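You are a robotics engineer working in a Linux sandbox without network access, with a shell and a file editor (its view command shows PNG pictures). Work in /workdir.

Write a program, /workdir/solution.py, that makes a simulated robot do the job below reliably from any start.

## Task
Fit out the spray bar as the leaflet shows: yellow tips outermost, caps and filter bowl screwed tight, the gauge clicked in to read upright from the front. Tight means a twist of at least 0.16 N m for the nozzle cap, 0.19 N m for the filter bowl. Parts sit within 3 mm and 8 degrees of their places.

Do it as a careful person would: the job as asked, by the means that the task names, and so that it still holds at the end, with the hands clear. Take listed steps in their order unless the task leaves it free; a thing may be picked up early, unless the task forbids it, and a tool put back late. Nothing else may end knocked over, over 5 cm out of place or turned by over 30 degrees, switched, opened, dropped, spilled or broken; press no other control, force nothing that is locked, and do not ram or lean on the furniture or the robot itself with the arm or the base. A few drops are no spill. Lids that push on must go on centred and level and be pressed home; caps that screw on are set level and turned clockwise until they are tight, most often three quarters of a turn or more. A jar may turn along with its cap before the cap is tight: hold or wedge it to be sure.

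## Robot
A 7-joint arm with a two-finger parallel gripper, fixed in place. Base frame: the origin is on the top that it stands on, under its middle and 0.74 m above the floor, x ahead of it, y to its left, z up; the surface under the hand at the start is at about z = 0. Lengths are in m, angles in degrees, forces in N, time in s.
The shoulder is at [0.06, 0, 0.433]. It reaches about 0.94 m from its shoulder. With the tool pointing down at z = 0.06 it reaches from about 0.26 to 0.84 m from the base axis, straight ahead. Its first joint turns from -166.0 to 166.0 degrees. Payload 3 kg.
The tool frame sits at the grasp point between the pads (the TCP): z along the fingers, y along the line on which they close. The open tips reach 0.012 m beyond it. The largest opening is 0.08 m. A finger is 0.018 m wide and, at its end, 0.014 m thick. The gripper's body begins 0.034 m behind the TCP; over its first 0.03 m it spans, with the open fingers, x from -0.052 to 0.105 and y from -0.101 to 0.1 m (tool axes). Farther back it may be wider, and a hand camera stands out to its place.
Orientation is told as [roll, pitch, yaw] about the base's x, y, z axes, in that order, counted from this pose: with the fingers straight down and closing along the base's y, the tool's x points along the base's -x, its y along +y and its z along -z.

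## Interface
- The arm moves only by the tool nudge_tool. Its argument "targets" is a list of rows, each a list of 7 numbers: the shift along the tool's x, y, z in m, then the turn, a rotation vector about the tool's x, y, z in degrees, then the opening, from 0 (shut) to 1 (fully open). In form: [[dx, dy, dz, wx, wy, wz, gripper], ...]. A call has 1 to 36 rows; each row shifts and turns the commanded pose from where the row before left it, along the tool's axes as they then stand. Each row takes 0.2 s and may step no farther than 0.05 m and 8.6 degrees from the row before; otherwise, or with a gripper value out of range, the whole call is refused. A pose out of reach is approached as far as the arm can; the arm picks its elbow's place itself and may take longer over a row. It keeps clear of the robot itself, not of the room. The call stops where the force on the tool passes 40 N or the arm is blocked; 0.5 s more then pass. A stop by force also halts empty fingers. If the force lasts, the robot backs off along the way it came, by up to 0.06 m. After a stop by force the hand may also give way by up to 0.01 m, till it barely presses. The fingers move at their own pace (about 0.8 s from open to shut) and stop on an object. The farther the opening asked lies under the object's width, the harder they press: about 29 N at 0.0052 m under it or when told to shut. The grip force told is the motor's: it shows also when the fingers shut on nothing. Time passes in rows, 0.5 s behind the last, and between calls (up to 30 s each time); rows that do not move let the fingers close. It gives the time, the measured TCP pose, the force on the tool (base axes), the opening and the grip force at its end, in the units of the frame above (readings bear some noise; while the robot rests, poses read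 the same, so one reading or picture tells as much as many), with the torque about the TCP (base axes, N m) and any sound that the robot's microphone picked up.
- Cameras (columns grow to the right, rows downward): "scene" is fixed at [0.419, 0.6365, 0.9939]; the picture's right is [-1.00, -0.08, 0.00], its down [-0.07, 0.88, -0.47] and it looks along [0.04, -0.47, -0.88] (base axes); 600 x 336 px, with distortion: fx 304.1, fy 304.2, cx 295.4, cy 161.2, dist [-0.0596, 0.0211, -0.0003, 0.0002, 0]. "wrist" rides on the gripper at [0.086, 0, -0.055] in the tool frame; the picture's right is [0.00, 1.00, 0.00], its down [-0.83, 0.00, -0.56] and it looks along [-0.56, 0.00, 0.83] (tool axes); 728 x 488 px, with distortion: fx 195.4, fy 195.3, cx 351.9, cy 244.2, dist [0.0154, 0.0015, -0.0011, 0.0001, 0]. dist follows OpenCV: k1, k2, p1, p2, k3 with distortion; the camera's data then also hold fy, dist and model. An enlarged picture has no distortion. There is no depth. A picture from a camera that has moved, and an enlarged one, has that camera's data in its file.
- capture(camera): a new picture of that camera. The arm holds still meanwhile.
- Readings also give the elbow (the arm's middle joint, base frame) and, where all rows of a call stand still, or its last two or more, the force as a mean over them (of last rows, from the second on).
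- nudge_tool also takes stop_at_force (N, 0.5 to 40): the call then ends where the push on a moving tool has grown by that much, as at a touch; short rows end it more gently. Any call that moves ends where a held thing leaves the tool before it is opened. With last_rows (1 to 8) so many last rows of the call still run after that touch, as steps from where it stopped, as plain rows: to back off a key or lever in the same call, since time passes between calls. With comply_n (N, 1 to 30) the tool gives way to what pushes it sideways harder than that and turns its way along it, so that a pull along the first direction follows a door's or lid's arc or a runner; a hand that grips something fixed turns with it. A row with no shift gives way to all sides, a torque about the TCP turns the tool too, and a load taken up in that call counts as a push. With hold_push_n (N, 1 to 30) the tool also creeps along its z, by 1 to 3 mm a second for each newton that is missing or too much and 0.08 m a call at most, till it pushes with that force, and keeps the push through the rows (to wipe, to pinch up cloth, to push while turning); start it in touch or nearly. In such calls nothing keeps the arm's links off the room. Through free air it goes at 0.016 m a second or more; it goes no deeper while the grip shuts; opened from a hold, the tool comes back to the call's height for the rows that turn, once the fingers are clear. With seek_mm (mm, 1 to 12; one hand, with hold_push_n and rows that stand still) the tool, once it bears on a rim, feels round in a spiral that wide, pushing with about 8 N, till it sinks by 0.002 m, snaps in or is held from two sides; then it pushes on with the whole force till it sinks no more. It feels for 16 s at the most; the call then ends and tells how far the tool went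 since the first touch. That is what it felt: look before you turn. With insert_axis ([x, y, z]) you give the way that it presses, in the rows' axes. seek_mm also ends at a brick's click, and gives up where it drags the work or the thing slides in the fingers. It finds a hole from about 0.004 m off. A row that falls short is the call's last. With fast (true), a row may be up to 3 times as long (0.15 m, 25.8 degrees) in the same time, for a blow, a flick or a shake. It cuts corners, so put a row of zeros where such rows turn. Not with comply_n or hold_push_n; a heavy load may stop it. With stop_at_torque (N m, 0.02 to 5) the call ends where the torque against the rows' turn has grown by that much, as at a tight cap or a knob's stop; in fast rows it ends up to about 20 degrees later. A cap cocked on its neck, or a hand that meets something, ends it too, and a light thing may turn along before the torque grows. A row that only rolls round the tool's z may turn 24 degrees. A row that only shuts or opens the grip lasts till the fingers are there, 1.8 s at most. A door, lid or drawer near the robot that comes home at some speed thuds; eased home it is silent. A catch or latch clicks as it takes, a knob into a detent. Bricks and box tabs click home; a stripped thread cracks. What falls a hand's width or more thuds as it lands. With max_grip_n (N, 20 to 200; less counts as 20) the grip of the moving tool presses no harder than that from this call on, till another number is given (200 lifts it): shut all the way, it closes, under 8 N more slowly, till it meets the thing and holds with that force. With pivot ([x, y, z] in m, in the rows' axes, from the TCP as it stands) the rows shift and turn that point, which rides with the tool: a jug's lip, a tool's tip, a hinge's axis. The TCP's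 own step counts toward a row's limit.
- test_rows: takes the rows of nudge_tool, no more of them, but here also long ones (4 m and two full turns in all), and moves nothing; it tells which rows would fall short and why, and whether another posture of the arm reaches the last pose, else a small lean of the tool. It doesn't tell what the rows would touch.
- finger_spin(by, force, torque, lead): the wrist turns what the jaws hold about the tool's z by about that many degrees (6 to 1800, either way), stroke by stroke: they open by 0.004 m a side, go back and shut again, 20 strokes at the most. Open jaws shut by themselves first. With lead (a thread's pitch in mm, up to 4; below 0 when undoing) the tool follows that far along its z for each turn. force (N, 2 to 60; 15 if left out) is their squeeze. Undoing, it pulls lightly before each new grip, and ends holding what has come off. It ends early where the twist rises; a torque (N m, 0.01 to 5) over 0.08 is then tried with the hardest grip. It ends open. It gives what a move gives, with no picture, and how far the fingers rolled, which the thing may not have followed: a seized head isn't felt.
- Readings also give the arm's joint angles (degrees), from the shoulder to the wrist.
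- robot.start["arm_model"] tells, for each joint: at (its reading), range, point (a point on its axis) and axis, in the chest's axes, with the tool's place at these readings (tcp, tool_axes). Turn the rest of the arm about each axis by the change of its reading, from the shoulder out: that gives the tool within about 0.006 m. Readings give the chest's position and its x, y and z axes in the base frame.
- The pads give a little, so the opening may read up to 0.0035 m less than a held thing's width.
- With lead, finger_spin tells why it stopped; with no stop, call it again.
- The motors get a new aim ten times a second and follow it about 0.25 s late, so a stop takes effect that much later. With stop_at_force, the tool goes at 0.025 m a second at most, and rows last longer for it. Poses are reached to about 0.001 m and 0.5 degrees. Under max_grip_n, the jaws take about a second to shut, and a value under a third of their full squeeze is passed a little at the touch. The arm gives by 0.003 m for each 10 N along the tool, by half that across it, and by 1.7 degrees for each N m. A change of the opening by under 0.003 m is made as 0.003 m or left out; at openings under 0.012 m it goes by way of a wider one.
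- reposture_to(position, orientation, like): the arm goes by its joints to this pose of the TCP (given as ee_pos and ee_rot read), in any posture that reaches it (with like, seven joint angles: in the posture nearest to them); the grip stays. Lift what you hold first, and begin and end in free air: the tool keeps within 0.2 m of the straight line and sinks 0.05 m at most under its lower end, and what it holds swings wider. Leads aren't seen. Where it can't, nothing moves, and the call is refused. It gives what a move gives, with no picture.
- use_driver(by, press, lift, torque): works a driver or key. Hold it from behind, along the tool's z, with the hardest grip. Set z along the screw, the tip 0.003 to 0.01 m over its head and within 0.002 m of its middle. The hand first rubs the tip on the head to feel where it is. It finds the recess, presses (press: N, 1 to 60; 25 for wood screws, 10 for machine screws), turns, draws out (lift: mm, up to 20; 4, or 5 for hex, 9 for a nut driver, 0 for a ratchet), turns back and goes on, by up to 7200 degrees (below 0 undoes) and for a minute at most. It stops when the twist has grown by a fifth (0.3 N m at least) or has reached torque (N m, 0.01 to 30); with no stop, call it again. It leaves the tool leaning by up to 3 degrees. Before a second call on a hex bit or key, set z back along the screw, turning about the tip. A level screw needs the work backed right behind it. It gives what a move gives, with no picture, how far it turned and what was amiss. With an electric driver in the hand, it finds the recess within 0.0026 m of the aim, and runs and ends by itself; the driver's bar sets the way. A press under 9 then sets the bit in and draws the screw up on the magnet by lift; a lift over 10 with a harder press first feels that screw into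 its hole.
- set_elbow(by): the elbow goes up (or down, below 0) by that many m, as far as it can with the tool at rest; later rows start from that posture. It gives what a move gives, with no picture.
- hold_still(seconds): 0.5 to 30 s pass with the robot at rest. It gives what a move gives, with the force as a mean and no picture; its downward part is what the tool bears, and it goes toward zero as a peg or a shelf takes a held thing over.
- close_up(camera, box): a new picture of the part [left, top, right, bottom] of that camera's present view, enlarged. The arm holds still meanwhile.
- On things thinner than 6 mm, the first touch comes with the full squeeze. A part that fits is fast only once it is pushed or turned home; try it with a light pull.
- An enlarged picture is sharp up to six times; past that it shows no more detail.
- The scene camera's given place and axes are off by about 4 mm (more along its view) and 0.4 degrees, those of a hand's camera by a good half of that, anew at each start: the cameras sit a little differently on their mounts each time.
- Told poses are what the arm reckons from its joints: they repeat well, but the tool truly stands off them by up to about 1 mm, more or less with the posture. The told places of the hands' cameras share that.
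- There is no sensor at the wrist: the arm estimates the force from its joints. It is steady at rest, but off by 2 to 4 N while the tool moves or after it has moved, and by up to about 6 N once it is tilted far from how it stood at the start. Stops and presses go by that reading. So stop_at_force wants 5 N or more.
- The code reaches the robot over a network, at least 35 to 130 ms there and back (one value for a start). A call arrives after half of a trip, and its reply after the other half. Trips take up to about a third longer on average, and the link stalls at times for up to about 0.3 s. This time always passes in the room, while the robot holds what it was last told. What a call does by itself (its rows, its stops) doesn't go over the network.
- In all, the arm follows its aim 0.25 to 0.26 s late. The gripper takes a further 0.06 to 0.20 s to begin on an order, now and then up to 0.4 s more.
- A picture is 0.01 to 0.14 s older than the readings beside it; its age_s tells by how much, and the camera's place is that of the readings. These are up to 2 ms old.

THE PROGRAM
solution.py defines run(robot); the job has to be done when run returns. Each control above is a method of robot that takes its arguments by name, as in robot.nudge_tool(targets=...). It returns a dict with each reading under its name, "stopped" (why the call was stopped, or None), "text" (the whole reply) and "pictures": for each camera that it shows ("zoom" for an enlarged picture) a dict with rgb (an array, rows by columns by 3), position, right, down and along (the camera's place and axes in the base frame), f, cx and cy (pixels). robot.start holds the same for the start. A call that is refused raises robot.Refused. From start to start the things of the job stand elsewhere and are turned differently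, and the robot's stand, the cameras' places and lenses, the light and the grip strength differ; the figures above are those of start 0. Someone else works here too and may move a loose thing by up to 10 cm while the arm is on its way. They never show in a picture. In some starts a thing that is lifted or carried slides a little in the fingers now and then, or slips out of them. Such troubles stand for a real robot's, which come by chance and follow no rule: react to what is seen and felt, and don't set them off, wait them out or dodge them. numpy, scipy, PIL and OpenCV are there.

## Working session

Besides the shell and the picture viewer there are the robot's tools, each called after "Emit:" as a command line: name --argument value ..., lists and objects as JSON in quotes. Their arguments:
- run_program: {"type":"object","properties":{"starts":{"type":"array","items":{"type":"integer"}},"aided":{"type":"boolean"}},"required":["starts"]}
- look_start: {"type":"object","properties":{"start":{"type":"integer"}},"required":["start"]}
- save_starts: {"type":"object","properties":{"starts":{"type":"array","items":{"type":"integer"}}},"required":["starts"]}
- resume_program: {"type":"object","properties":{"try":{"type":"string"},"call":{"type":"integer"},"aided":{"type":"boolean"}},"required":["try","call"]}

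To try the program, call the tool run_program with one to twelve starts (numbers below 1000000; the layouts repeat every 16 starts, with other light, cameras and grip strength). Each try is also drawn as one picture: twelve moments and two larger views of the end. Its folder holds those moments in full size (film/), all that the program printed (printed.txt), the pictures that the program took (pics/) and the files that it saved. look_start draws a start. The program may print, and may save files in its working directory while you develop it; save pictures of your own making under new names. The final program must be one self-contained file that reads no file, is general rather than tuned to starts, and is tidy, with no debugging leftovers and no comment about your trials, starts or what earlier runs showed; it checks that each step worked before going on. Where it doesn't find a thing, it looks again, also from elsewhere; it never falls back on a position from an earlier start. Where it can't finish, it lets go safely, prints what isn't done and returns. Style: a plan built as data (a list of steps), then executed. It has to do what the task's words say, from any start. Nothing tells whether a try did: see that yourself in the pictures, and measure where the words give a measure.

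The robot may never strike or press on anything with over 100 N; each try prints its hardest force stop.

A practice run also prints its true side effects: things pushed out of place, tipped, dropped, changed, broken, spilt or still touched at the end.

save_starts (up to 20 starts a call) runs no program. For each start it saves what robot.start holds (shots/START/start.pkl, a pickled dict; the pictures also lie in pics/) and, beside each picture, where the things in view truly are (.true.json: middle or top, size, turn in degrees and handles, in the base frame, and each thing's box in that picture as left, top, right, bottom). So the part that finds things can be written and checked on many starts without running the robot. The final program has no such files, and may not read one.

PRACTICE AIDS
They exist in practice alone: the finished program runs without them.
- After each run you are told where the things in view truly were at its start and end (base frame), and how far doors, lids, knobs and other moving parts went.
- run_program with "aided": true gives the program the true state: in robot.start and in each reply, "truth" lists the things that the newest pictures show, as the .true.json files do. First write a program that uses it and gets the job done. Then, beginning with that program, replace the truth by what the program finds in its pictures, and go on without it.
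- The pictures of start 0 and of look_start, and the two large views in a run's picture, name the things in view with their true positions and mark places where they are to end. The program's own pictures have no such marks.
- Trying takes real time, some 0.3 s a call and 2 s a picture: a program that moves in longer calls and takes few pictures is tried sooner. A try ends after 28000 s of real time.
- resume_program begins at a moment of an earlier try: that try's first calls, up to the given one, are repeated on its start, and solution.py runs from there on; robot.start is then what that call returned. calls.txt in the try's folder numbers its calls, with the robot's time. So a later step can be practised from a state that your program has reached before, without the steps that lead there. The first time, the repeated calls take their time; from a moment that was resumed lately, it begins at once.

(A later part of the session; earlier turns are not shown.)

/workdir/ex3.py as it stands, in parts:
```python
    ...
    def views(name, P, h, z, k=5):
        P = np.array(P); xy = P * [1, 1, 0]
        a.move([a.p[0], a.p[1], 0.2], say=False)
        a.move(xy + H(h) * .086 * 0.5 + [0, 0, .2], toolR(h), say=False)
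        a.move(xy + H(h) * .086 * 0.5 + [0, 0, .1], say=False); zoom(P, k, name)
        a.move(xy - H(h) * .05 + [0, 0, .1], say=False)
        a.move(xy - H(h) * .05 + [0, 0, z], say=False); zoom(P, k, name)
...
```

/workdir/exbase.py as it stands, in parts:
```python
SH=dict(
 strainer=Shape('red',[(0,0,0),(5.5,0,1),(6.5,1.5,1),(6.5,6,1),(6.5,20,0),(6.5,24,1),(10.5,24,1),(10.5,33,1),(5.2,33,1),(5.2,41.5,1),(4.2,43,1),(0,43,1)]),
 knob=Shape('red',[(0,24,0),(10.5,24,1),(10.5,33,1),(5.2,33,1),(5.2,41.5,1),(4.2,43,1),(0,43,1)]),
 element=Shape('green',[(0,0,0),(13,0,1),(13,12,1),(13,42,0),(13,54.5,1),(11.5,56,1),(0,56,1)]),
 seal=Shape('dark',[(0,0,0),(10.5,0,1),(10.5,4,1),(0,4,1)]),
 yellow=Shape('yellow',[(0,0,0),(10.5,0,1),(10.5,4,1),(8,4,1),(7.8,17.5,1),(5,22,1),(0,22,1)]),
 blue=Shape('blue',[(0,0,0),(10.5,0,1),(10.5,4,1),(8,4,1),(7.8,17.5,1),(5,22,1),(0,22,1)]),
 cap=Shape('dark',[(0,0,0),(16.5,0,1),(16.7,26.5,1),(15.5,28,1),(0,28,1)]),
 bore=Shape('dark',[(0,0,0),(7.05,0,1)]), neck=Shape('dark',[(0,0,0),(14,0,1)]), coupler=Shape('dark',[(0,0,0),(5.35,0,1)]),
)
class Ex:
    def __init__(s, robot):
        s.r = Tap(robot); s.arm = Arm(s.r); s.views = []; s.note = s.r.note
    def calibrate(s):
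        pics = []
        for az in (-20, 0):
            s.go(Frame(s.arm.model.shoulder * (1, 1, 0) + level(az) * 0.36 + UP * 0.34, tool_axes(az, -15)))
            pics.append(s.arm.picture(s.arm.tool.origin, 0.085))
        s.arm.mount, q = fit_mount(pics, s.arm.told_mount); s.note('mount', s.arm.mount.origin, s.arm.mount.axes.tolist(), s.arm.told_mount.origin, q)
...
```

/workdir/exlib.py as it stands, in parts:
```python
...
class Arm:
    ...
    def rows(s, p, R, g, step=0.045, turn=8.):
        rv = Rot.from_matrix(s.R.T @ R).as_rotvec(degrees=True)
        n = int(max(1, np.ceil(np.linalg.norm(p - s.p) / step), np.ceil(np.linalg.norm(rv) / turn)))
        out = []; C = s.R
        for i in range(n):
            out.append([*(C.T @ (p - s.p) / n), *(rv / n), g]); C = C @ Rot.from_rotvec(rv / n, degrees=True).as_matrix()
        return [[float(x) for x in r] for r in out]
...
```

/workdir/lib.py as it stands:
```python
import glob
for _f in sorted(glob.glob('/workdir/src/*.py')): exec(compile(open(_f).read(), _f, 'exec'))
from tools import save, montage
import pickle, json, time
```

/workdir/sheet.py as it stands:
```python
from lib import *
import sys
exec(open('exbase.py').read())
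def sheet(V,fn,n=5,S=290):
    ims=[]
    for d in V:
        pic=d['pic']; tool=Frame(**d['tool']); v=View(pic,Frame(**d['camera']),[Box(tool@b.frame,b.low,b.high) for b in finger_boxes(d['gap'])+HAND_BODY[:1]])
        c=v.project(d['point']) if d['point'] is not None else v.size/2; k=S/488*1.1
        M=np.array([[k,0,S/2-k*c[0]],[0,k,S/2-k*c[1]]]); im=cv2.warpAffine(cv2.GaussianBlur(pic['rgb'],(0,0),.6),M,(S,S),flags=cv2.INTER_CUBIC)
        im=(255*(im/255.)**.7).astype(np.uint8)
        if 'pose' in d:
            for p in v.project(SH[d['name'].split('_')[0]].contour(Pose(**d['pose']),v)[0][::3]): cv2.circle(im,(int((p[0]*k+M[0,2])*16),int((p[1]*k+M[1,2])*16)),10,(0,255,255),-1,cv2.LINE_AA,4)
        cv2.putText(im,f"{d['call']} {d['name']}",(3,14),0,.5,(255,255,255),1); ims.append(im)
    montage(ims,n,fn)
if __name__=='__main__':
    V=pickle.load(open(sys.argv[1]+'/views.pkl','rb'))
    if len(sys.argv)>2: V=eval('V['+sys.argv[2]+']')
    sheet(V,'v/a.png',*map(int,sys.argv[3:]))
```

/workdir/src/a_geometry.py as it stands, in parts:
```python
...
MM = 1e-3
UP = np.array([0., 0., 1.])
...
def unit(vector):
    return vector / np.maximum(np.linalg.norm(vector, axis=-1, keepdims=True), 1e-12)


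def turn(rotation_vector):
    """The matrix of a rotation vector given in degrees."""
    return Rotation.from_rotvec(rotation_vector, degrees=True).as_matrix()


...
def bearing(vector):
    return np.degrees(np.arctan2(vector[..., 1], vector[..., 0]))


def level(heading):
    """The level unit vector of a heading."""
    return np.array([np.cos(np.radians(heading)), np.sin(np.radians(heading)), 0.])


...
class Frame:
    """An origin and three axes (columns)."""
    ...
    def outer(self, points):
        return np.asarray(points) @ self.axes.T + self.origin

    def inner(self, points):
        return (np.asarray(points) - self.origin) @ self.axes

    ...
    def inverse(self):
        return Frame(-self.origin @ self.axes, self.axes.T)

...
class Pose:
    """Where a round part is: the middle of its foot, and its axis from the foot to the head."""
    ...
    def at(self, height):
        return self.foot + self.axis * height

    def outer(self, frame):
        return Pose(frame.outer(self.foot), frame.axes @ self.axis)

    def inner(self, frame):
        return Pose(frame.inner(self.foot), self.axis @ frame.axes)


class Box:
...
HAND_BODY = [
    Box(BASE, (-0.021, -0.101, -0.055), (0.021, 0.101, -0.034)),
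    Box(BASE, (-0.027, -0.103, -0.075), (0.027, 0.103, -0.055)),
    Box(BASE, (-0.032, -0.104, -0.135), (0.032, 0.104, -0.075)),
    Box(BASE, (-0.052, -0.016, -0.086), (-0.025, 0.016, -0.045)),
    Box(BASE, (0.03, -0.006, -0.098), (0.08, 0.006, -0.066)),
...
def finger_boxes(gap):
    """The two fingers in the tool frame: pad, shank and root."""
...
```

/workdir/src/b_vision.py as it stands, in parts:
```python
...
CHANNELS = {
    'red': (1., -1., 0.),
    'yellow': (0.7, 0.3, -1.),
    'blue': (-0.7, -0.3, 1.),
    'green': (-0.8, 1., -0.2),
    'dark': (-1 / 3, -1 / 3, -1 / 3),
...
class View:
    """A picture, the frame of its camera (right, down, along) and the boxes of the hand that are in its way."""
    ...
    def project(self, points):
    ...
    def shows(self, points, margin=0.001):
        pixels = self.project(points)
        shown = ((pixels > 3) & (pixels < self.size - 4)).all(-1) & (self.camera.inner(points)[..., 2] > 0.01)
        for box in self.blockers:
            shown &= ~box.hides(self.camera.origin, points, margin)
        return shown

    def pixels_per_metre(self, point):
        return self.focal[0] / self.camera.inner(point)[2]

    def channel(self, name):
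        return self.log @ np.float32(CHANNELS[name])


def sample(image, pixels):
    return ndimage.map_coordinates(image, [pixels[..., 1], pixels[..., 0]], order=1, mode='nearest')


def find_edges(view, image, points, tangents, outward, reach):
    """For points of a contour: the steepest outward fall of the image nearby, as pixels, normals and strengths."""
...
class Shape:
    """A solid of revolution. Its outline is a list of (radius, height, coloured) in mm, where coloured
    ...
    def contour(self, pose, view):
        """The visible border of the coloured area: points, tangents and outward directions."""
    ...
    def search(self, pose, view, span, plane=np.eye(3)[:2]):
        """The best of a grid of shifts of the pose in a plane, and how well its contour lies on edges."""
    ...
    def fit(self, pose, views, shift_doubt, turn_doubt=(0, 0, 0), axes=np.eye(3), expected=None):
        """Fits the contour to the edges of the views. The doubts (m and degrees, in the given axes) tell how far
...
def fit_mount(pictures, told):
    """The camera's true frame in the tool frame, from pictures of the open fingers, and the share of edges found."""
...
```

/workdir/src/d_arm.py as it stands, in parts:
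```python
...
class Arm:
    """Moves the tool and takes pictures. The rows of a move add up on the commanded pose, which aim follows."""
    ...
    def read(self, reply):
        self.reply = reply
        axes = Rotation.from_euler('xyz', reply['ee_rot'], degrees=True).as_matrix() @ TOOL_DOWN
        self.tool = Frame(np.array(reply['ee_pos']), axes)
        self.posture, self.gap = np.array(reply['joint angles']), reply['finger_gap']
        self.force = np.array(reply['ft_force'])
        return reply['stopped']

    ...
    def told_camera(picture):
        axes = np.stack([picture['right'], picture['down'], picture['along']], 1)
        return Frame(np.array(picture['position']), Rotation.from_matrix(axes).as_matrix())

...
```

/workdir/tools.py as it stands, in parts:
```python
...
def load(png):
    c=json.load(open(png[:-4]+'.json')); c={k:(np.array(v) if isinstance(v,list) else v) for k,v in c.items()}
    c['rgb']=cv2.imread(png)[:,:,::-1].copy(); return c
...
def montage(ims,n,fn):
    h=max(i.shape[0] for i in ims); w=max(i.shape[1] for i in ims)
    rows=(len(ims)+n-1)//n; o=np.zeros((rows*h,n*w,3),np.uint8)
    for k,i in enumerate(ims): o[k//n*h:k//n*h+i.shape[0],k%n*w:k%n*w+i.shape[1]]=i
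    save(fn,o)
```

View /workdir/v/a.png

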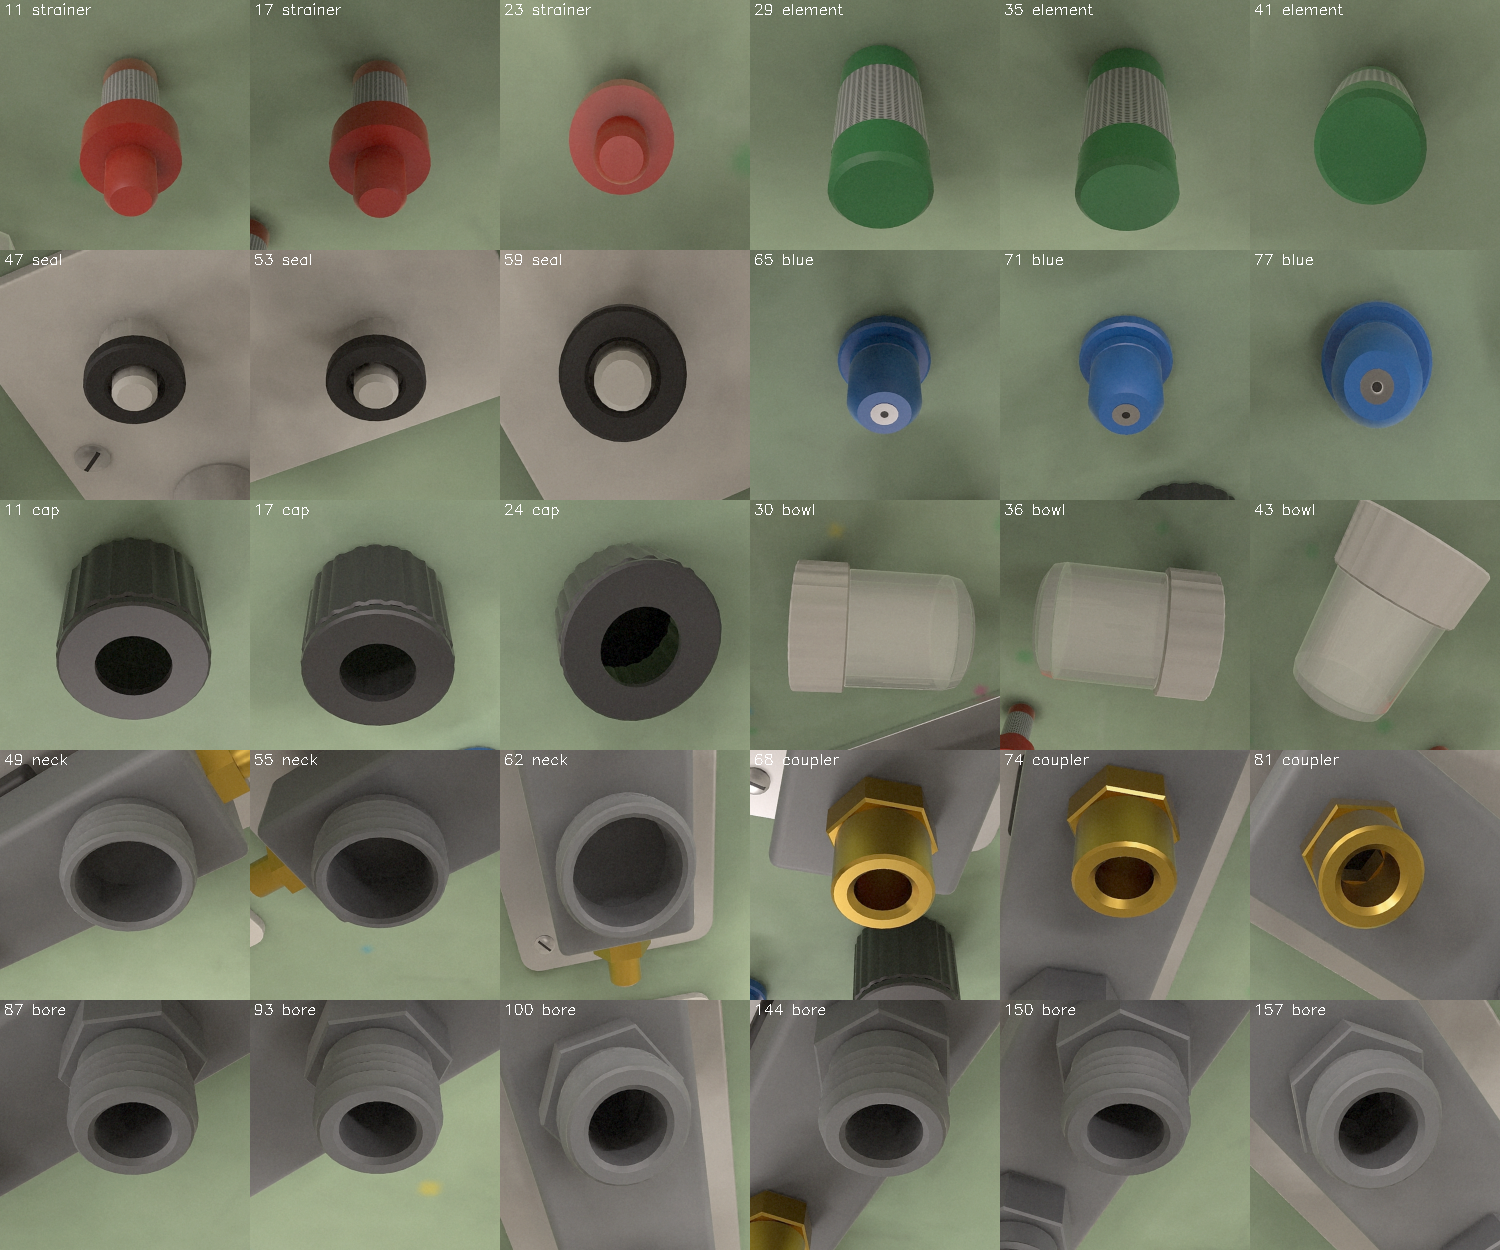

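```bash
cd /workdir
cat > fitshape.py <<'E'
from sheet import *
from scipy.spatial import cKDTree
def mkview(d,corr=np.zeros(3)):
    tool=Frame(**d['tool']); cam=Frame(**d['camera'])
    v=View(d['pic'],cam,[Box(tool@b.frame,b.low,b.high) for b in finger_boxes(d['gap'])+HAND_BODY[:1]]); v.tool=tool; v.cam0=cam; return v
def setcorr(v,c): v.camera=Frame(v.cam0.origin+v.tool.axes@np.array([c[0],0,c[1]])*MM, turn(v.tool.axes[:,1]*c[2])@v.cam0.axes)
def joint(groups,make,p0,prior,show=None,corr0=(0,0,0),corrd=(1e-3,1e-3,1e-3),iters=(8,5,4,3,3,2.5),tilt=False):
    """groups: list of (views, pose)"""
    n=len(p0); x=np.r_[p0,corr0,np.zeros(5*len(groups))]; x0=x.copy(); sd=np.r_[prior,corrd,np.tile([5,5,5]+[5 if tilt else 1e-3]*2,len(groups))]
    def state(x):
        sh=make(*x[:n]); out=[]
        for g,(vs,po) in enumerate(groups):
            q=x[n+3+5*g:n+8+5*g]; a=unit(np.cross(po.axis,[.3,.5,.1])); b=np.cross(po.axis,a)
            p=Pose(po.foot+q[:3]*MM,turn(a*q[3]+b*q[4])@po.axis)
            for v in vs: setcorr(v,x[n:n+3]); out.append((v,p))
        return sh,out
    for reach in iters:
        sh,vp=state(x); E=[]
        for v,p in vp:
            P,T,O=sh.contour(p,v); e,nn,st=find_edges(v,v.channel(sh.channel),P,T,O,reach); err=((e-v.project(P))*nn).sum(1)
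            E.append((e,nn,np.sqrt(np.clip(st/sh.contrast-.5,0,1)/(1+(3*err/reach)**2)*50/len(P)),err,st))
        def res(x):
            sh,vp=state(x); r=[]
            for (v,p),(e,nn,w,_,_) in zip(vp,E):
                P,T,O=sh.contour(p,v); px=v.project(P); N=unit(v.project(P+1e-5*T)-px)[:,::-1]*(1,-1); N*=np.sign(((v.project(P+1e-5*O)-px)*N).sum(1))[:,None]
                i=cKDTree(np.c_[px,N*8]).query(np.c_[e,nn*8])[1]; r.append(np.clip(((e-px[i])*N[i]).sum(1),-12,12)*w)
            return np.r_[np.concatenate(r),(x-x0)/sd]
        r=res(x); h=np.minimum(sd,.1)
        J=np.stack([(res(x+np.eye(len(x))[k]*h[k])-res(x-np.eye(len(x))[k]*h[k]))/2/h[k] if sd[k]>2e-3 else np.r_[np.zeros(len(r)-len(x)),np.eye(len(x))[k]/sd[k]] for k in range(len(x))],1)
        x=x-np.linalg.lstsq(J,r,rcond=None)[0]
    sh,vp=state(x)
    print(np.round(x[:n],2).tolist(),'corr',np.round(x[n:n+3],2),'q',[round(float(np.mean((abs(e[3])<1.8)&(e[4]>sh.contrast))),2) for e in E],'med strength',np.round(np.median(np.concatenate([e[4] for e in E])),2))
    k=0
    for vs,po in groups: p=vp[k][1]; k+=len(vs); print('   foot',np.round(p.foot*1e3,2),np.round(p.axis,3) if tilt else '')
    return sh,vp
def overlay(d,v,sh,p,S=480):
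    c=v.project(p.at(sh.height/2)); k=S/(max(sh.height,2*sh.radius)*1.35*v.pixels_per_metre(p.at(sh.height/2)))
    M=np.array([[k,0,S/2-k*c[0]],[0,k,S/2-k*c[1]]]); im=cv2.warpAffine(d['pic']['rgb'],M,(S,S),flags=cv2.INTER_CUBIC); im=(255*(im/255.)**.7).astype(np.uint8)
    for q in v.project(sh.contour(p,v)[0][::2]): cv2.circle(im,(int((q[0]*k+M[0,2])*16),int((q[1]*k+M[1,2])*16)),12,(0,255,255),-1,cv2.LINE_AA,4)
    return im
if __name__=='__main__':
    V=pickle.load(open('v/views.pkl','rb')); ims=[]
    def G(g): return [d for d in V if d.get('group')==g]
    def run(g,foot,make,p0,prior,**kw):
        ds=G(g); sh,vp=joint([([mkview(d) for d in ds],Pose(np.array(foot)*MM,UP))],make,p0,prior,**kw); ims.append(overlay(ds[1],vp[1][0],sh,vp[1][1])); 
    kw=dict(corrd=(1,1,.15))
    run(0,(378.3,166.3,1),lambda a,b,c,d,e,f,g,h,i,j:Shape('red',[(0,0,0),(a,0,1),(b,1.5,1),(b,c,1),(b,d,0),(b,e,1),(j,e,1),(j,f,1),(g,f,1),(g,i,1),(h,43,1),(0,43,1)]),(5.5,6.5,6,20,24,33,5.2,4.2,41.5,10.5),[1]*10,**kw)
    run(1,(548,387.3,1),lambda a,b,c,d,e,f,g,h:Shape('green',[(0,0,0),(a,0,1),(b,g,1),(b,c,1),(h,c,1),(h,d,0),(b,d,1),(b,e,1),(f,56,1),(0,56,1)]),(12,13,12,42,54.5,12,1.5,12.8),[1]*8,**kw)
    run(2,(591.5,190,16),lambda a,b,c:Shape('dark',[(0,0,0),(a,0,1),(b,c,1),(b,4-c,1),(a,4,1),(0,4,1)]),(10,10.5,.6),[1,1,.3],**kw)
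    run(3,(196.3,-266.5,1),lambda a,b,c,d,e,f,g,h:Shape('blue',[(0,0,0),(a,0,1),(a,b,1),(c,d,1),(e,d,1),(f,g,1),(h,22,1),(0,22,1)]),(10.5,3,9.7,4,8,7.8,17.5,5),[1]*8,**kw)
    run(10,(140,-313,1),lambda a,b,c,d,e:Shape('dark',[(0,0,0),(a,0,1),(b,2,1),(b,c,1),(d,c+.5,1),(d,27,1),(e,28,1),(0,28,1)]),(16,16.8,24.5,16.3,15.5),[1]*5,**kw)
    ds=G(11); bowl=lambda a,b,c,d,e,f,g,h:Shape('pale',[(0,0,0),(a,0,1),(a,b,1),(c,b,1),(d,e,1),(f,g,1),(h,61,1),(0,61,1)],.06)
    ax=unit(np.array([.3,1,0.]))
    best=max(((bowl(23.3,19,21,20,53,16,59,8).search(Pose(np.array([.347,.087,.023])-level(h)*.03,level(h)),mkview(ds[0]),.006)[1],h) for h in range(0,360,6))); print(best)
    ax=unit(level(best[1])-UP*.05); sh,vp=joint([([mkview(d) for d in ds],Pose(np.array([.347,.087,.024])-ax*.0305,ax))],bowl,(23.3,19,21,20,53,16,59,8),[2]*8,tilt=True,iters=(12,9,6,5,4,3,3)); ims.append(overlay(ds[0],vp[0][0],sh,vp[0][1]))
    montage(ims,3,'v/a.png')
E
time python fitshape.py
```

```text
[5.5, 6.52, 6.36, 20.0, 24.01, 32.26, 5.11, 4.14, 41.71, 10.55] corr [ 1.22 -0.35  0.03] q [0.12, 0.33, 0.11, 0.47, 0.98] med strength 0.18
   foot [377.83 166.76   0.4 ] 
[12.0, 12.99, 13.54, 42.05, 54.31, 11.29, 1.2, 13.21] corr [ 0.57 -0.1  -0.04] q [0.1, 0.39, 0.29, 0.69, 0.69] med strength 0.13
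   foot [547.41 388.04   0.63] 
[10.13, 10.53, 0.62] corr [ 0.61 -0.05  0.  ] q [0.07, 0.25, 0.28, 0.88, 1.0] med strength 0.76
   foot [591.35 190.61  15.01] 
[10.5, 1.63, 9.59, 4.18, 8.1, 7.7, 16.81, 4.51] corr [ 0.09 -0.14  0.04] q [0.11, 0.27, 0.24, 0.77, 0.3] med strength 0.21
   foot [ 196.38 -266.41    2.07] 
[16.26, 17.2, 24.34, 16.89, 16.37] corr [ 1.2  -0.29  0.08] q [0.09, 0.29, 0.84, 0.88, 0.74] med strength 0.32
   foot [ 1.4090e+02 -3.1241e+02  2.6000e-01] 
(np.float32(0.44530615), 12)
[23.3, 17.32, 21.24, 21.19, 53.26, 16.87, 59.47, 8.0] corr [-0. -0. -0.] q [0.09, 0.8, 0.61, 0.7, 0.82] med strength 0.22
   foot [318.28  81.32  26.04] [ 0.979  0.196 -0.05 ]
real	0m23.276s
user	0m16.130s
sys	0m0.313s
```

View /workdir/v/a.png

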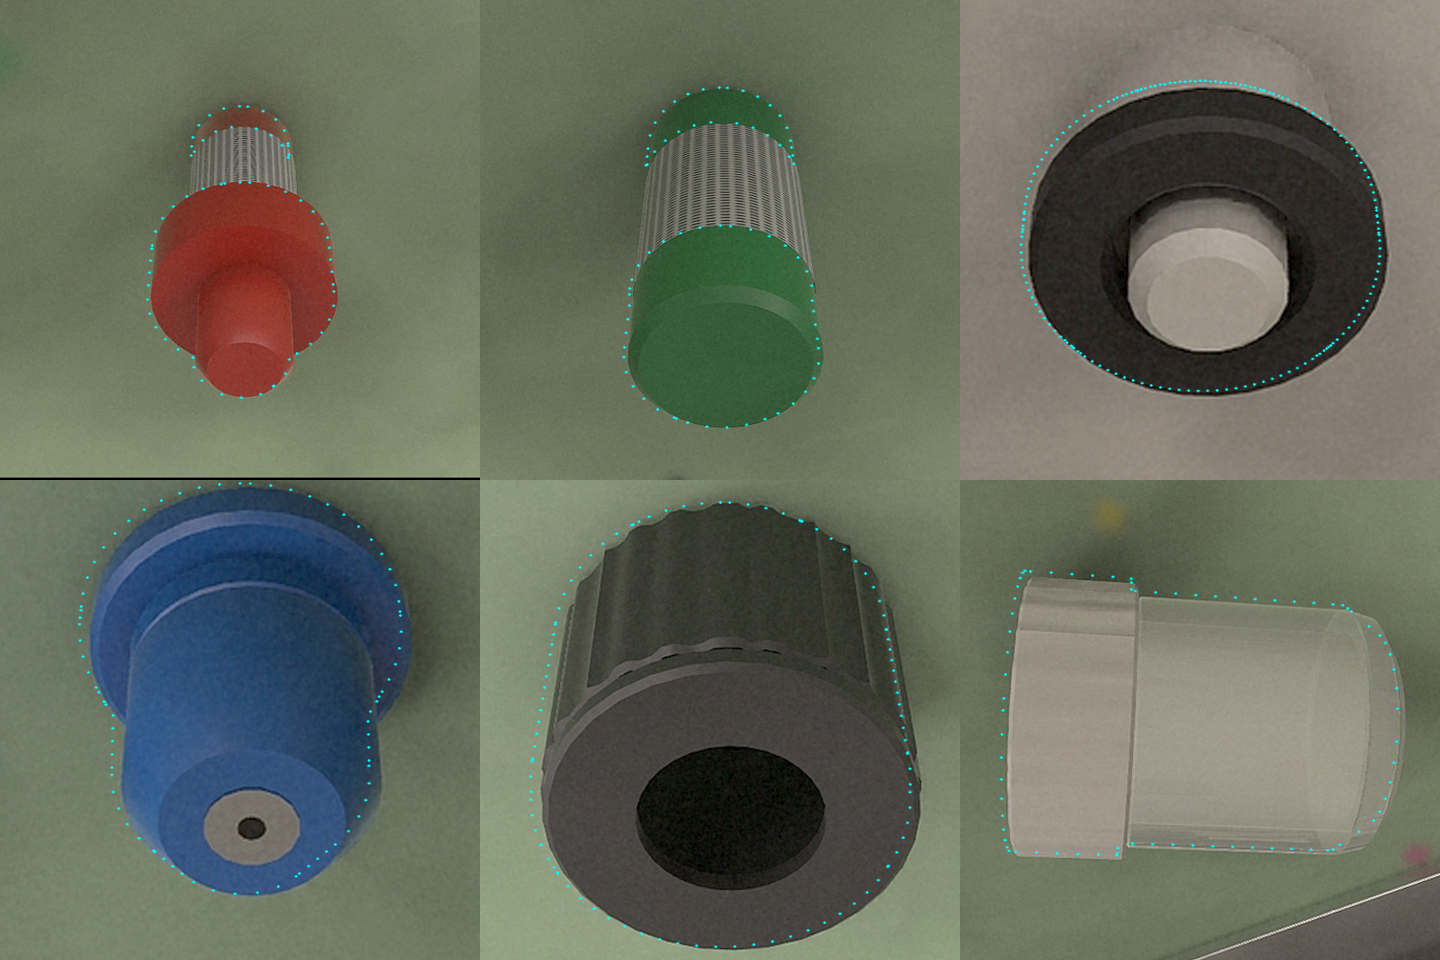

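```bash
cd /workdir && cat > fs2.py <<'E'
from fitshape import *
import fitshape
V=pickle.load(open('v/views.pkl','rb')); ims=[]
def G(g): return [d for d in V if d.get('group')==g]
def run(g,foot,make,p0,prior,axis=UP,**kw):
    ds=G(g); sh=make(*p0); groups=[]
    for d in ds:
        v=mkview(d); p,_=sh.search(Pose(np.array(foot)*MM,axis),v,.004); groups.append(([v],p))
    import io,contextlib
    b=io.StringIO()
    with contextlib.redirect_stdout(b): sh,vp=joint(groups,make,p0,prior,**kw)
    print(b.getvalue().split('\n')[0])
    # rays -> common point
    A=[];B=[]
    for v,p in vp:
        m=p.at(sh.height/2); d=unit(m-v.camera.origin); Q=np.eye(3)-np.outer(d,d); A.append(Q); B.append(Q@m)
    c=np.linalg.lstsq(np.vstack(A),np.concatenate(B),rcond=None)[0]
    print('   foot',np.round((c-vp[0][1].axis*sh.height/2)*1e3,2),'offsets (right,down,along)',[np.round(((p.at(sh.height/2)-c)@np.stack([v.camera.axes[:,0],np.cross(unit(c-v.camera.origin),v.camera.axes[:,0]),unit(c-v.camera.origin)],1))*1e3,1).tolist() for v,p in vp])
    ims.append(overlay(ds[1],vp[1][0],sh,vp[1][1]))
run(0,(378.3,166.3,1),lambda a,b,c,d,e,f,g,h,i:Shape('red',[(0,0,0),(a,0,1),(b,1.5,1),(b,c,1),(b,d,0),(b,e,1),(10.5,e,1),(10.5,f,1),(g,f,1),(g,i,1),(h,43,1),(0,43,1)]),(5.5,6.5,6,20,24,33,5.2,4.2,41.5),[1]*9)
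run(1,(548,387.3,1),lambda a,c,d,e,f,g,h:Shape('green',[(0,0,0),(a,0,1),(13,g,1),(13,c,1),(h,c,1),(h,d,0),(13,d,1),(13,e,1),(f,56,1),(0,56,1)]),(12,13,42,54.5,11.6,1.5,12.8),[1]*7)
run(2,(591.5,190,16),lambda a,c:Shape('dark',[(0,0,0),(a,0,1),(10.5,c,1),(10.5,4-c,1),(a,4,1),(0,4,1)]),(10,.6),[1,.3])
run(3,(196.3,-266.5,1),lambda b,c,d,e,f,g,h:Shape('blue',[(0,0,0),(10.5,0,1),(10.5,b,1),(c,d,1),(e,d,1),(f,g,1),(h,22,1),(0,22,1)]),(3,9.7,4,8,7.8,17.5,5),[1]*7)
run(10,(140,-313,1),lambda a,c,d,e:Shape('dark',[(0,0,0),(a,0,1),(17,2,1),(17,c,1),(d,c+.5,1),(d,27,1),(e,28,1),(0,28,1)]),(16,24.5,16.3,15.5),[1]*4)
ax=unit(level(11.3)-UP*.05)
run(11,(np.array([.347,.087,.024])-ax*.0305)*1e3,lambda b,c,d,e,f,g,h:Shape('pale',[(0,0,0),(23.4,0,1),(23.4,b,1),(c,b,1),(d,e,1),(f,g,1),(h,61,1),(0,61,1)],.06),(17,21,21,53,16,59,8),[2]*7,axis=ax,iters=(12,9,6,5,4,3,3))
u=level(-135); neck=np.array([521.6,97.7,0])
run(12,neck+UP*58.3,lambda a:Shape('dark',[(0,0,0),(14,0,1)]),(1,),[1])
run(13,neck+u*337+UP*64.6,lambda a:Shape('dark',[(0,0,0),(5.35,0,1)]),(1,),[1])
for k in range(4): run(14+k,neck+u*(75+65*k)+UP*73.3,lambda a:Shape('dark',[(0,0,0),(7.05,0,1)]),(1,),[1])
montage(ims[:6],3,'v/a.png')
E
time python fs2.py
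```

```text
[5.5, 6.61, 6.29, 20.0, 23.65, 31.81, 5.28, 3.84, 40.92] corr [0. 0. 0.] q [0.89, 0.92, 0.9, 0.81, 0.97] med strength 0.34
   foot [377.64 166.49   2.28] offsets (right,down,along) [[1.2, 0.4, 2.5], [0.5, -0.0, 2.6], [0.9, -0.2, 2.4], [0.2, -0.4, 1.9], [-0.2, 0.6, 1.4]]
[12.0, 13.64, 42.11, 54.38, 11.55, 1.27, 13.2] corr [-0. -0. -0.] q [0.75, 0.74, 0.76, 0.68, 0.67] med strength 0.17
   foot [547.5  388.01   1.35] offsets (right,down,along) [[1.1, 0.6, 1.8], [0.6, -0.2, 1.9], [0.7, -0.4, 1.9], [-0.1, -0.2, 1.3], [-0.1, 0.4, 1.0]]
[9.96, 0.61] corr [ 0. -0.  0.] q [1.0, 1.0, 1.0, 1.0, 1.0] med strength 0.9
   foot [591.53 190.57  16.38] offsets (right,down,along) [[1.2, 0.6, 1.4], [0.5, -0.1, 1.3], [0.8, -0.3, 1.8], [-0.1, -0.3, 1.7], [-0.1, 0.5, 1.1]]
[3.05, 9.7, 4.0, 7.74, 7.81, 17.62, 4.85] corr [ 0. -0. -0.] q [0.98, 0.97, 0.98, 0.96, 1.0] med strength 0.36
   foot [ 196.55 -266.63    2.5 ] offsets (right,down,along) [[1.1, 0.4, 2.7], [0.6, -0.3, 2.4], [0.9, 0.1, 2.4], [-0.1, -0.2, 2.2], [0.5, 0.1, 1.4]]
[16.25, 24.31, 16.63, 15.71] corr [-0. -0.  0.] q [0.88, 0.95, 0.92, 0.9, 0.72] med strength 0.43
   foot [ 141.25 -313.13    2.28] offsets (right,down,along) [[1.4, 0.2, 1.0], [0.8, -0.4, 0.5], [0.8, -0.2, 0.3], [0.2, 0.4, 1.3], [-0.0, 0.0, 1.3]]
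[17.21, 21.39, 21.25, 55.6, 17.2, 59.95, 13.93] corr [-0. -0.  0.] q [0.94, 0.85, 0.93, 0.87, 0.87] med strength 0.26
   foot [318.14  81.18  26.48] offsets (right,down,along) [[0.9, 0.5, 1.2], [0.2, -0.2, 1.0], [0.8, -0.0, 1.1], [-0.4, -0.2, 1.1], [0.1, -0.1, 1.2]]
[1.0] corr [0. 0. 0.] q [1.0, 0.98, 1.0, 1.0, 1.0] med strength 0.42
   foot [521.29  97.52  60.43] offsets (right,down,along) [[1.1, 0.5, 4.9], [0.7, -0.2, 4.2], [0.9, -0.3, 5.1], [0.1, 0.0, 5.3], [0.8, -0.1, 4.1]]
[1.0] corr [0. 0. 0.] q [0.97, 0.95, 0.95, 0.96, 0.97] med strength 0.95
   foot [ 283.41 -141.81   66.42] offsets (right,down,along) [[0.6, 0.6, 2.2], [0.3, -0.1, 0.8], [0.5, -0.1, 1.6], [-0.4, -0.3, 1.9], [0.3, -0.3, 1.7]]
[1.0] corr [0. 0. 0.] q [0.99, 1.0, 1.0, 1.0, 1.0] med strength 0.45
   foot [468.9   45.08  74.43] offsets (right,down,along) [[0.9, 0.5, 0.1], [0.7, -0.1, -0.6], [0.8, -0.2, 0.2], [0.2, -0.1, 0.2], [0.0, -0.1, 0.2]]
[1.0] corr [0. 0. 0.] q [1.0, 1.0, 1.0, 1.0, 1.0] med strength 0.45
   foot [423.1   -0.8   74.44] offsets (right,down,along) [[1.2, 0.5, 0.1], [0.6, -0.3, -0.7], [1.0, -0.1, 0.0], [0.3, -0.2, 0.3], [0.2, -0.0, 0.3]]
[1.0] corr [0. 0. 0.] q [1.0, 1.0, 1.0, 1.0, 1.0] med strength 0.45
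   foot [377.22 -46.94  74.8 ] offsets (right,down,along) [[1.1, 0.6, 0.4], [0.5, -0.3, -0.4], [1.1, 0.0, 0.3], [0.0, -0.3, 0.5], [0.1, -0.1, 0.5]]
[1.0] corr [0. 0. 0.] q [1.0, 1.0, 1.0, 1.0, 1.0] med strength 0.45
   foot [331.5  -93.06  74.9 ] offsets (right,down,along) [[0.8, 0.5, 0.6], [0.3, -0.1, -0.3], [0.8, -0.2, 0.2], [-0.1, -0.2, 0.6], [0.2, -0.1, 0.6]]
real	0m45.579s
user	0m38.731s
sys	0m0.395s
```

View /workdir/v/a.png

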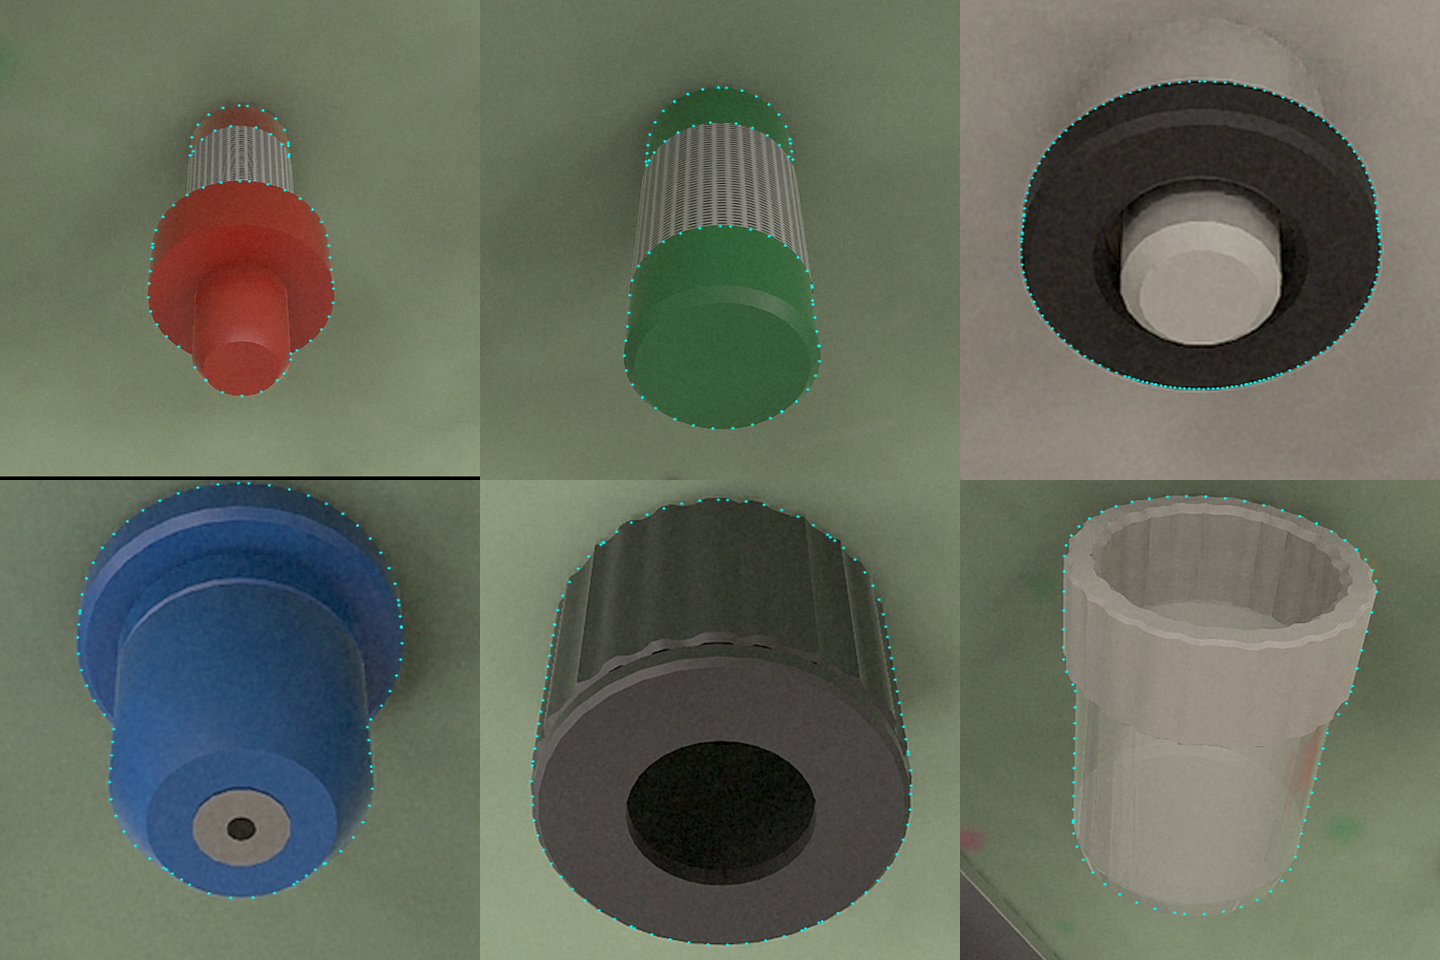

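```bash
cd /workdir && python - <<'E'
import re
s=open('exbase.py').read()
a=s.index('SH=dict('); b=s.index('class Ex')
s='''SH=dict(
 strainer=Shape('red',[(0,0,0),(5.5,0,1),(6.5,1.5,1),(6.5,6.2,1),(6.5,20,0),(6.5,24,1),(10.5,24,1),(10.5,32,1),(5.2,32,1),(5.2,41,1),(3.9,43,1),(0,43,1)]),
 knob=Shape('red',[(0,24,0),(10.5,24,1),(10.5,32,1),(5.2,32,1),(5.2,41,1),(3.9,43,1),(0,43,1)]),
 element=Shape('green',[(0,0,0),(11.6,0,1),(13,1.5,1),(13,14,1),(13,42,0),(13,54.5,1),(11.6,56,1),(0,56,1)],.08),
 seal=Shape('dark',[(0,0,0),(9.9,0,1),(10.5,.6,1),(10.5,3.4,1),(9.9,4,1),(0,4,1)]),
 yellow=Shape('yellow',[(0,0,0),(10.5,0,1),(10.5,3.1,1),(9.7,4,1),(7.8,4,1),(7.8,17.6,1),(4.9,22,1),(0,22,1)]),
 blue=Shape('blue',[(0,0,0),(10.5,0,1),(10.5,3.1,1),(9.7,4,1),(7.8,4,1),(7.8,17.6,1),(4.9,22,1),(0,22,1)]),
 cap=Shape('dark',[(0,0,0),(16.2,0,1),(16.9,2,1),(16.9,24.3,1),(16.5,25,1),(16.5,27,1),(15.7,28,1),(0,28,1)]),
 bowl=Shape('pale',[(0,0,0),(23.4,0,1),(23.4,17.2,1),(21.3,17.2,1),(21.2,55.6,1),(17.2,60,1),(13.9,61,1),(0,61,1)],.06),
 bore=Shape('dark',[(0,0,0),(7.05,0,1)]), neck=Shape('dark',[(0,0,0),(13.6,0,1)]), coupler=Shape('dark',[(0,0,0),(5.3,0,1)]),
)
'''+s[b:]
open('exbase.py','w').write(s)
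E
cat > t4.py <<'E'
from fitshape import *
V=[d for d in pickle.load(open('v/views.pkl','rb')) if 'group' not in d]
for i,d in enumerate(V):
    if d['name'].endswith('_open') and d['dx'] in (0,5):
        k=d['name'][:-5]; sh=SH[k]; h=V[i-1]; vs=[mkview(x) for x in (h,d,V[i+1])]; p0=Pose(**h['pose']); out=[]
        for v in vs:
            p,_=sh.search(p0,v,.003); p,q=sh.fit(p,[v],(.005,.005,.005)); out.append((p,q))
        A=[];B=[]
        for v,(p,q) in zip(vs[:2],out):
            m=p.at(sh.height/2); dd=unit(m-v.camera.origin); Q=np.eye(3)-np.outer(dd,dd); A.append(Q); B.append(Q@m)
        c=np.linalg.lstsq(np.vstack(A),np.concatenate(B),rcond=None)[0]-UP*sh.height/2
        az=bearing(c-(.06,0,0)); F=Frame(np.array(dict(strainer=(.378,.166,0),seal=(.591,.19,.015),blue=(.196,-.266,0),cap=(.14,-.313,0),element=(.548,.387,0))[k]),turn(UP*az))
        print(k,d['dx'],'size-depth',[(np.round(F.inner(p.foot)*1e3,1).tolist(),round(q,2)) for p,q in out],'tri',np.round(F.inner(c)*1e3,1))
E
python t4.py
```

```text
strainer 0 size-depth [([1.7, 0.5, 0.1], 0.89), ([1.5, 0.2, 0.1], 0.88), ([1.5, 0.6, 0.2], 0.78)] tri [ 1.8  0.3 -0.1]
strainer 5 size-depth [([1.8, 0.6, -0.2], 0.91), ([1.5, 0.5, 0.3], 0.86), ([1.4, 0.7, 0.4], 0.81)] tri [1.3 0.6 0.5]
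seal 0 size-depth [([1.6, 0.2, 0.4], 1.0), ([1.3, 0.4, 0.6], 1.0), ([2.5, 0.0, 0.7], 0.69)] tri [1.8 0.3 0.2]
seal 5 size-depth [([1.7, -0.9, 0.3], 1.0), ([1.3, -0.5, 0.7], 1.0), ([1.2, -0.6, 0.8], 1.0)] tri [ 1.5 -0.7  0.5]
blue 0 size-depth [([2.6, -0.1, 0.5], 0.94), ([2.9, -0.1, 0.3], 0.91), ([3.0, 0.3, 0.1], 0.82)] tri [ 2.7 -0.1  0.4]
blue 5 size-depth [([2.4, 1.5, 0.5], 0.94), ([2.5, 1.6, 0.6], 0.88), ([2.7, 1.7, 0.3], 0.79)] tri [2.  1.5 0.9]
cap 0 size-depth [([0.2, 0.6, 2.1], 0.91), ([0.0, 0.8, 1.5], 0.89), ([0.6, 0.9, 1.4], 0.76)] tri [1.7 0.7 0.3]
cap 5 size-depth [([0.3, 1.7, 2.1], 0.92), ([0.1, 1.7, 1.4], 0.86), ([0.6, 2.4, 1.2], 0.81)] tri [ 2.2  1.7 -0.2]
element 0 size-depth [([0.9, 1.1, 0.3], 0.91), ([0.7, 1.3, 0.6], 0.88), ([0.6, 1.4, 0.6], 0.92)] tri [0.8 1.2 0.5]
element 5 size-depth [([0.8, 1.1, 0.3], 0.9), ([0.7, 1.5, 0.6], 0.88), ([0.7, 1.1, 0.6], 0.88)] tri [0.6 1.3 0.6]
```

```bash
cd /workdir
cat > t5.py <<'E'
from lib import *
np.set_printoptions(precision=2,suppress=True,linewidth=200)
def views(s):
    o=pickle.load(open(f'runs/008_start{s}/out.pkl','rb')); told=Frame(**o['told']); m,q=fit_mount(o['fingers'],told); out=[]
    for p in o['wide']:
        tool=Arm.told_camera(p)@told.inverse(); v=View(p,tool@m,[Box(tool@b.frame,b.low,b.high) for b in finger_boxes(.08)+HAND_BODY[:1]]); v.pic=p; out.append(v)
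    return o,out
if __name__=='__main__':
  for s in range(8):
    o,vs=views(s); T=o['start']['truth']
    if s==0: print(T[0])
    v=vs[1]; b=v.channel('bench'); bench=np.median(v.log[b>np.percentile(b,80)],0); rows={}
    for v in vs:
        b=v.channel('bench'); bench=np.median(v.log[b>np.percentile(b,85)],0)
        for t in T:
            n=t['name'] if 'name' in t else t['label']; P=np.array(t['middle'])+UP*dict(strainer=.008,element=.022).get(n.split()[-1],0)
            if not v.shows(P[None])[0]: continue
            c=v.project(P); d=np.array([sample(v.log[...,k],c[None])[0] for k in range(3)])-bench
            rows.setdefault(n,[]).append(d)
    print(s,'bench',np.exp(bench)-8,'chroma',np.round([bench@np.array(CHANNELS[k]) for k in('bench','red','yellow')],2),end=' | ')
    for n,ch in (('nozzle strainer','red'),('yellow spray tip','yellow'),('blue spray tip','blue'),('filter element','green'),('nozzle cap','dark'),('filter bowl','pale')):
        if n in rows: x=np.array(rows[n])@np.array(CHANNELS[ch]); print(ch,np.percentile(x,[10,50]),end=' ')
    print()
E
python t5.py; python - <<'E'
from t5 import *
montage([cv2.resize(views(s)[1][k].pic['rgb'][:420],None,fx=.68,fy=.68,interpolation=cv2.INTER_AREA) for s in (1,2,4,6) for k in range(3)],3,'v/a.png')
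E
```

```text
{'name': 'nozzle strainer', 'centre': [0.378, 0.166, 0.022], 'size': [0.021, 0.021, 0.043], 'yaw': 48.0, 'tilt': 0, 'foot_top_z': [0.0, 0.043]}Traceback (most recent call last):
  File "/workdir/t5.py", line 16, in <module>
    n=t['name'] if 'name' in t else t['label']; P=np.array(t['middle'])+UP*dict(strainer=.008,element=.022).get(n.split()[-1],0)
                                                           ~^^^^^^^^^^
KeyError: 'middle'
```

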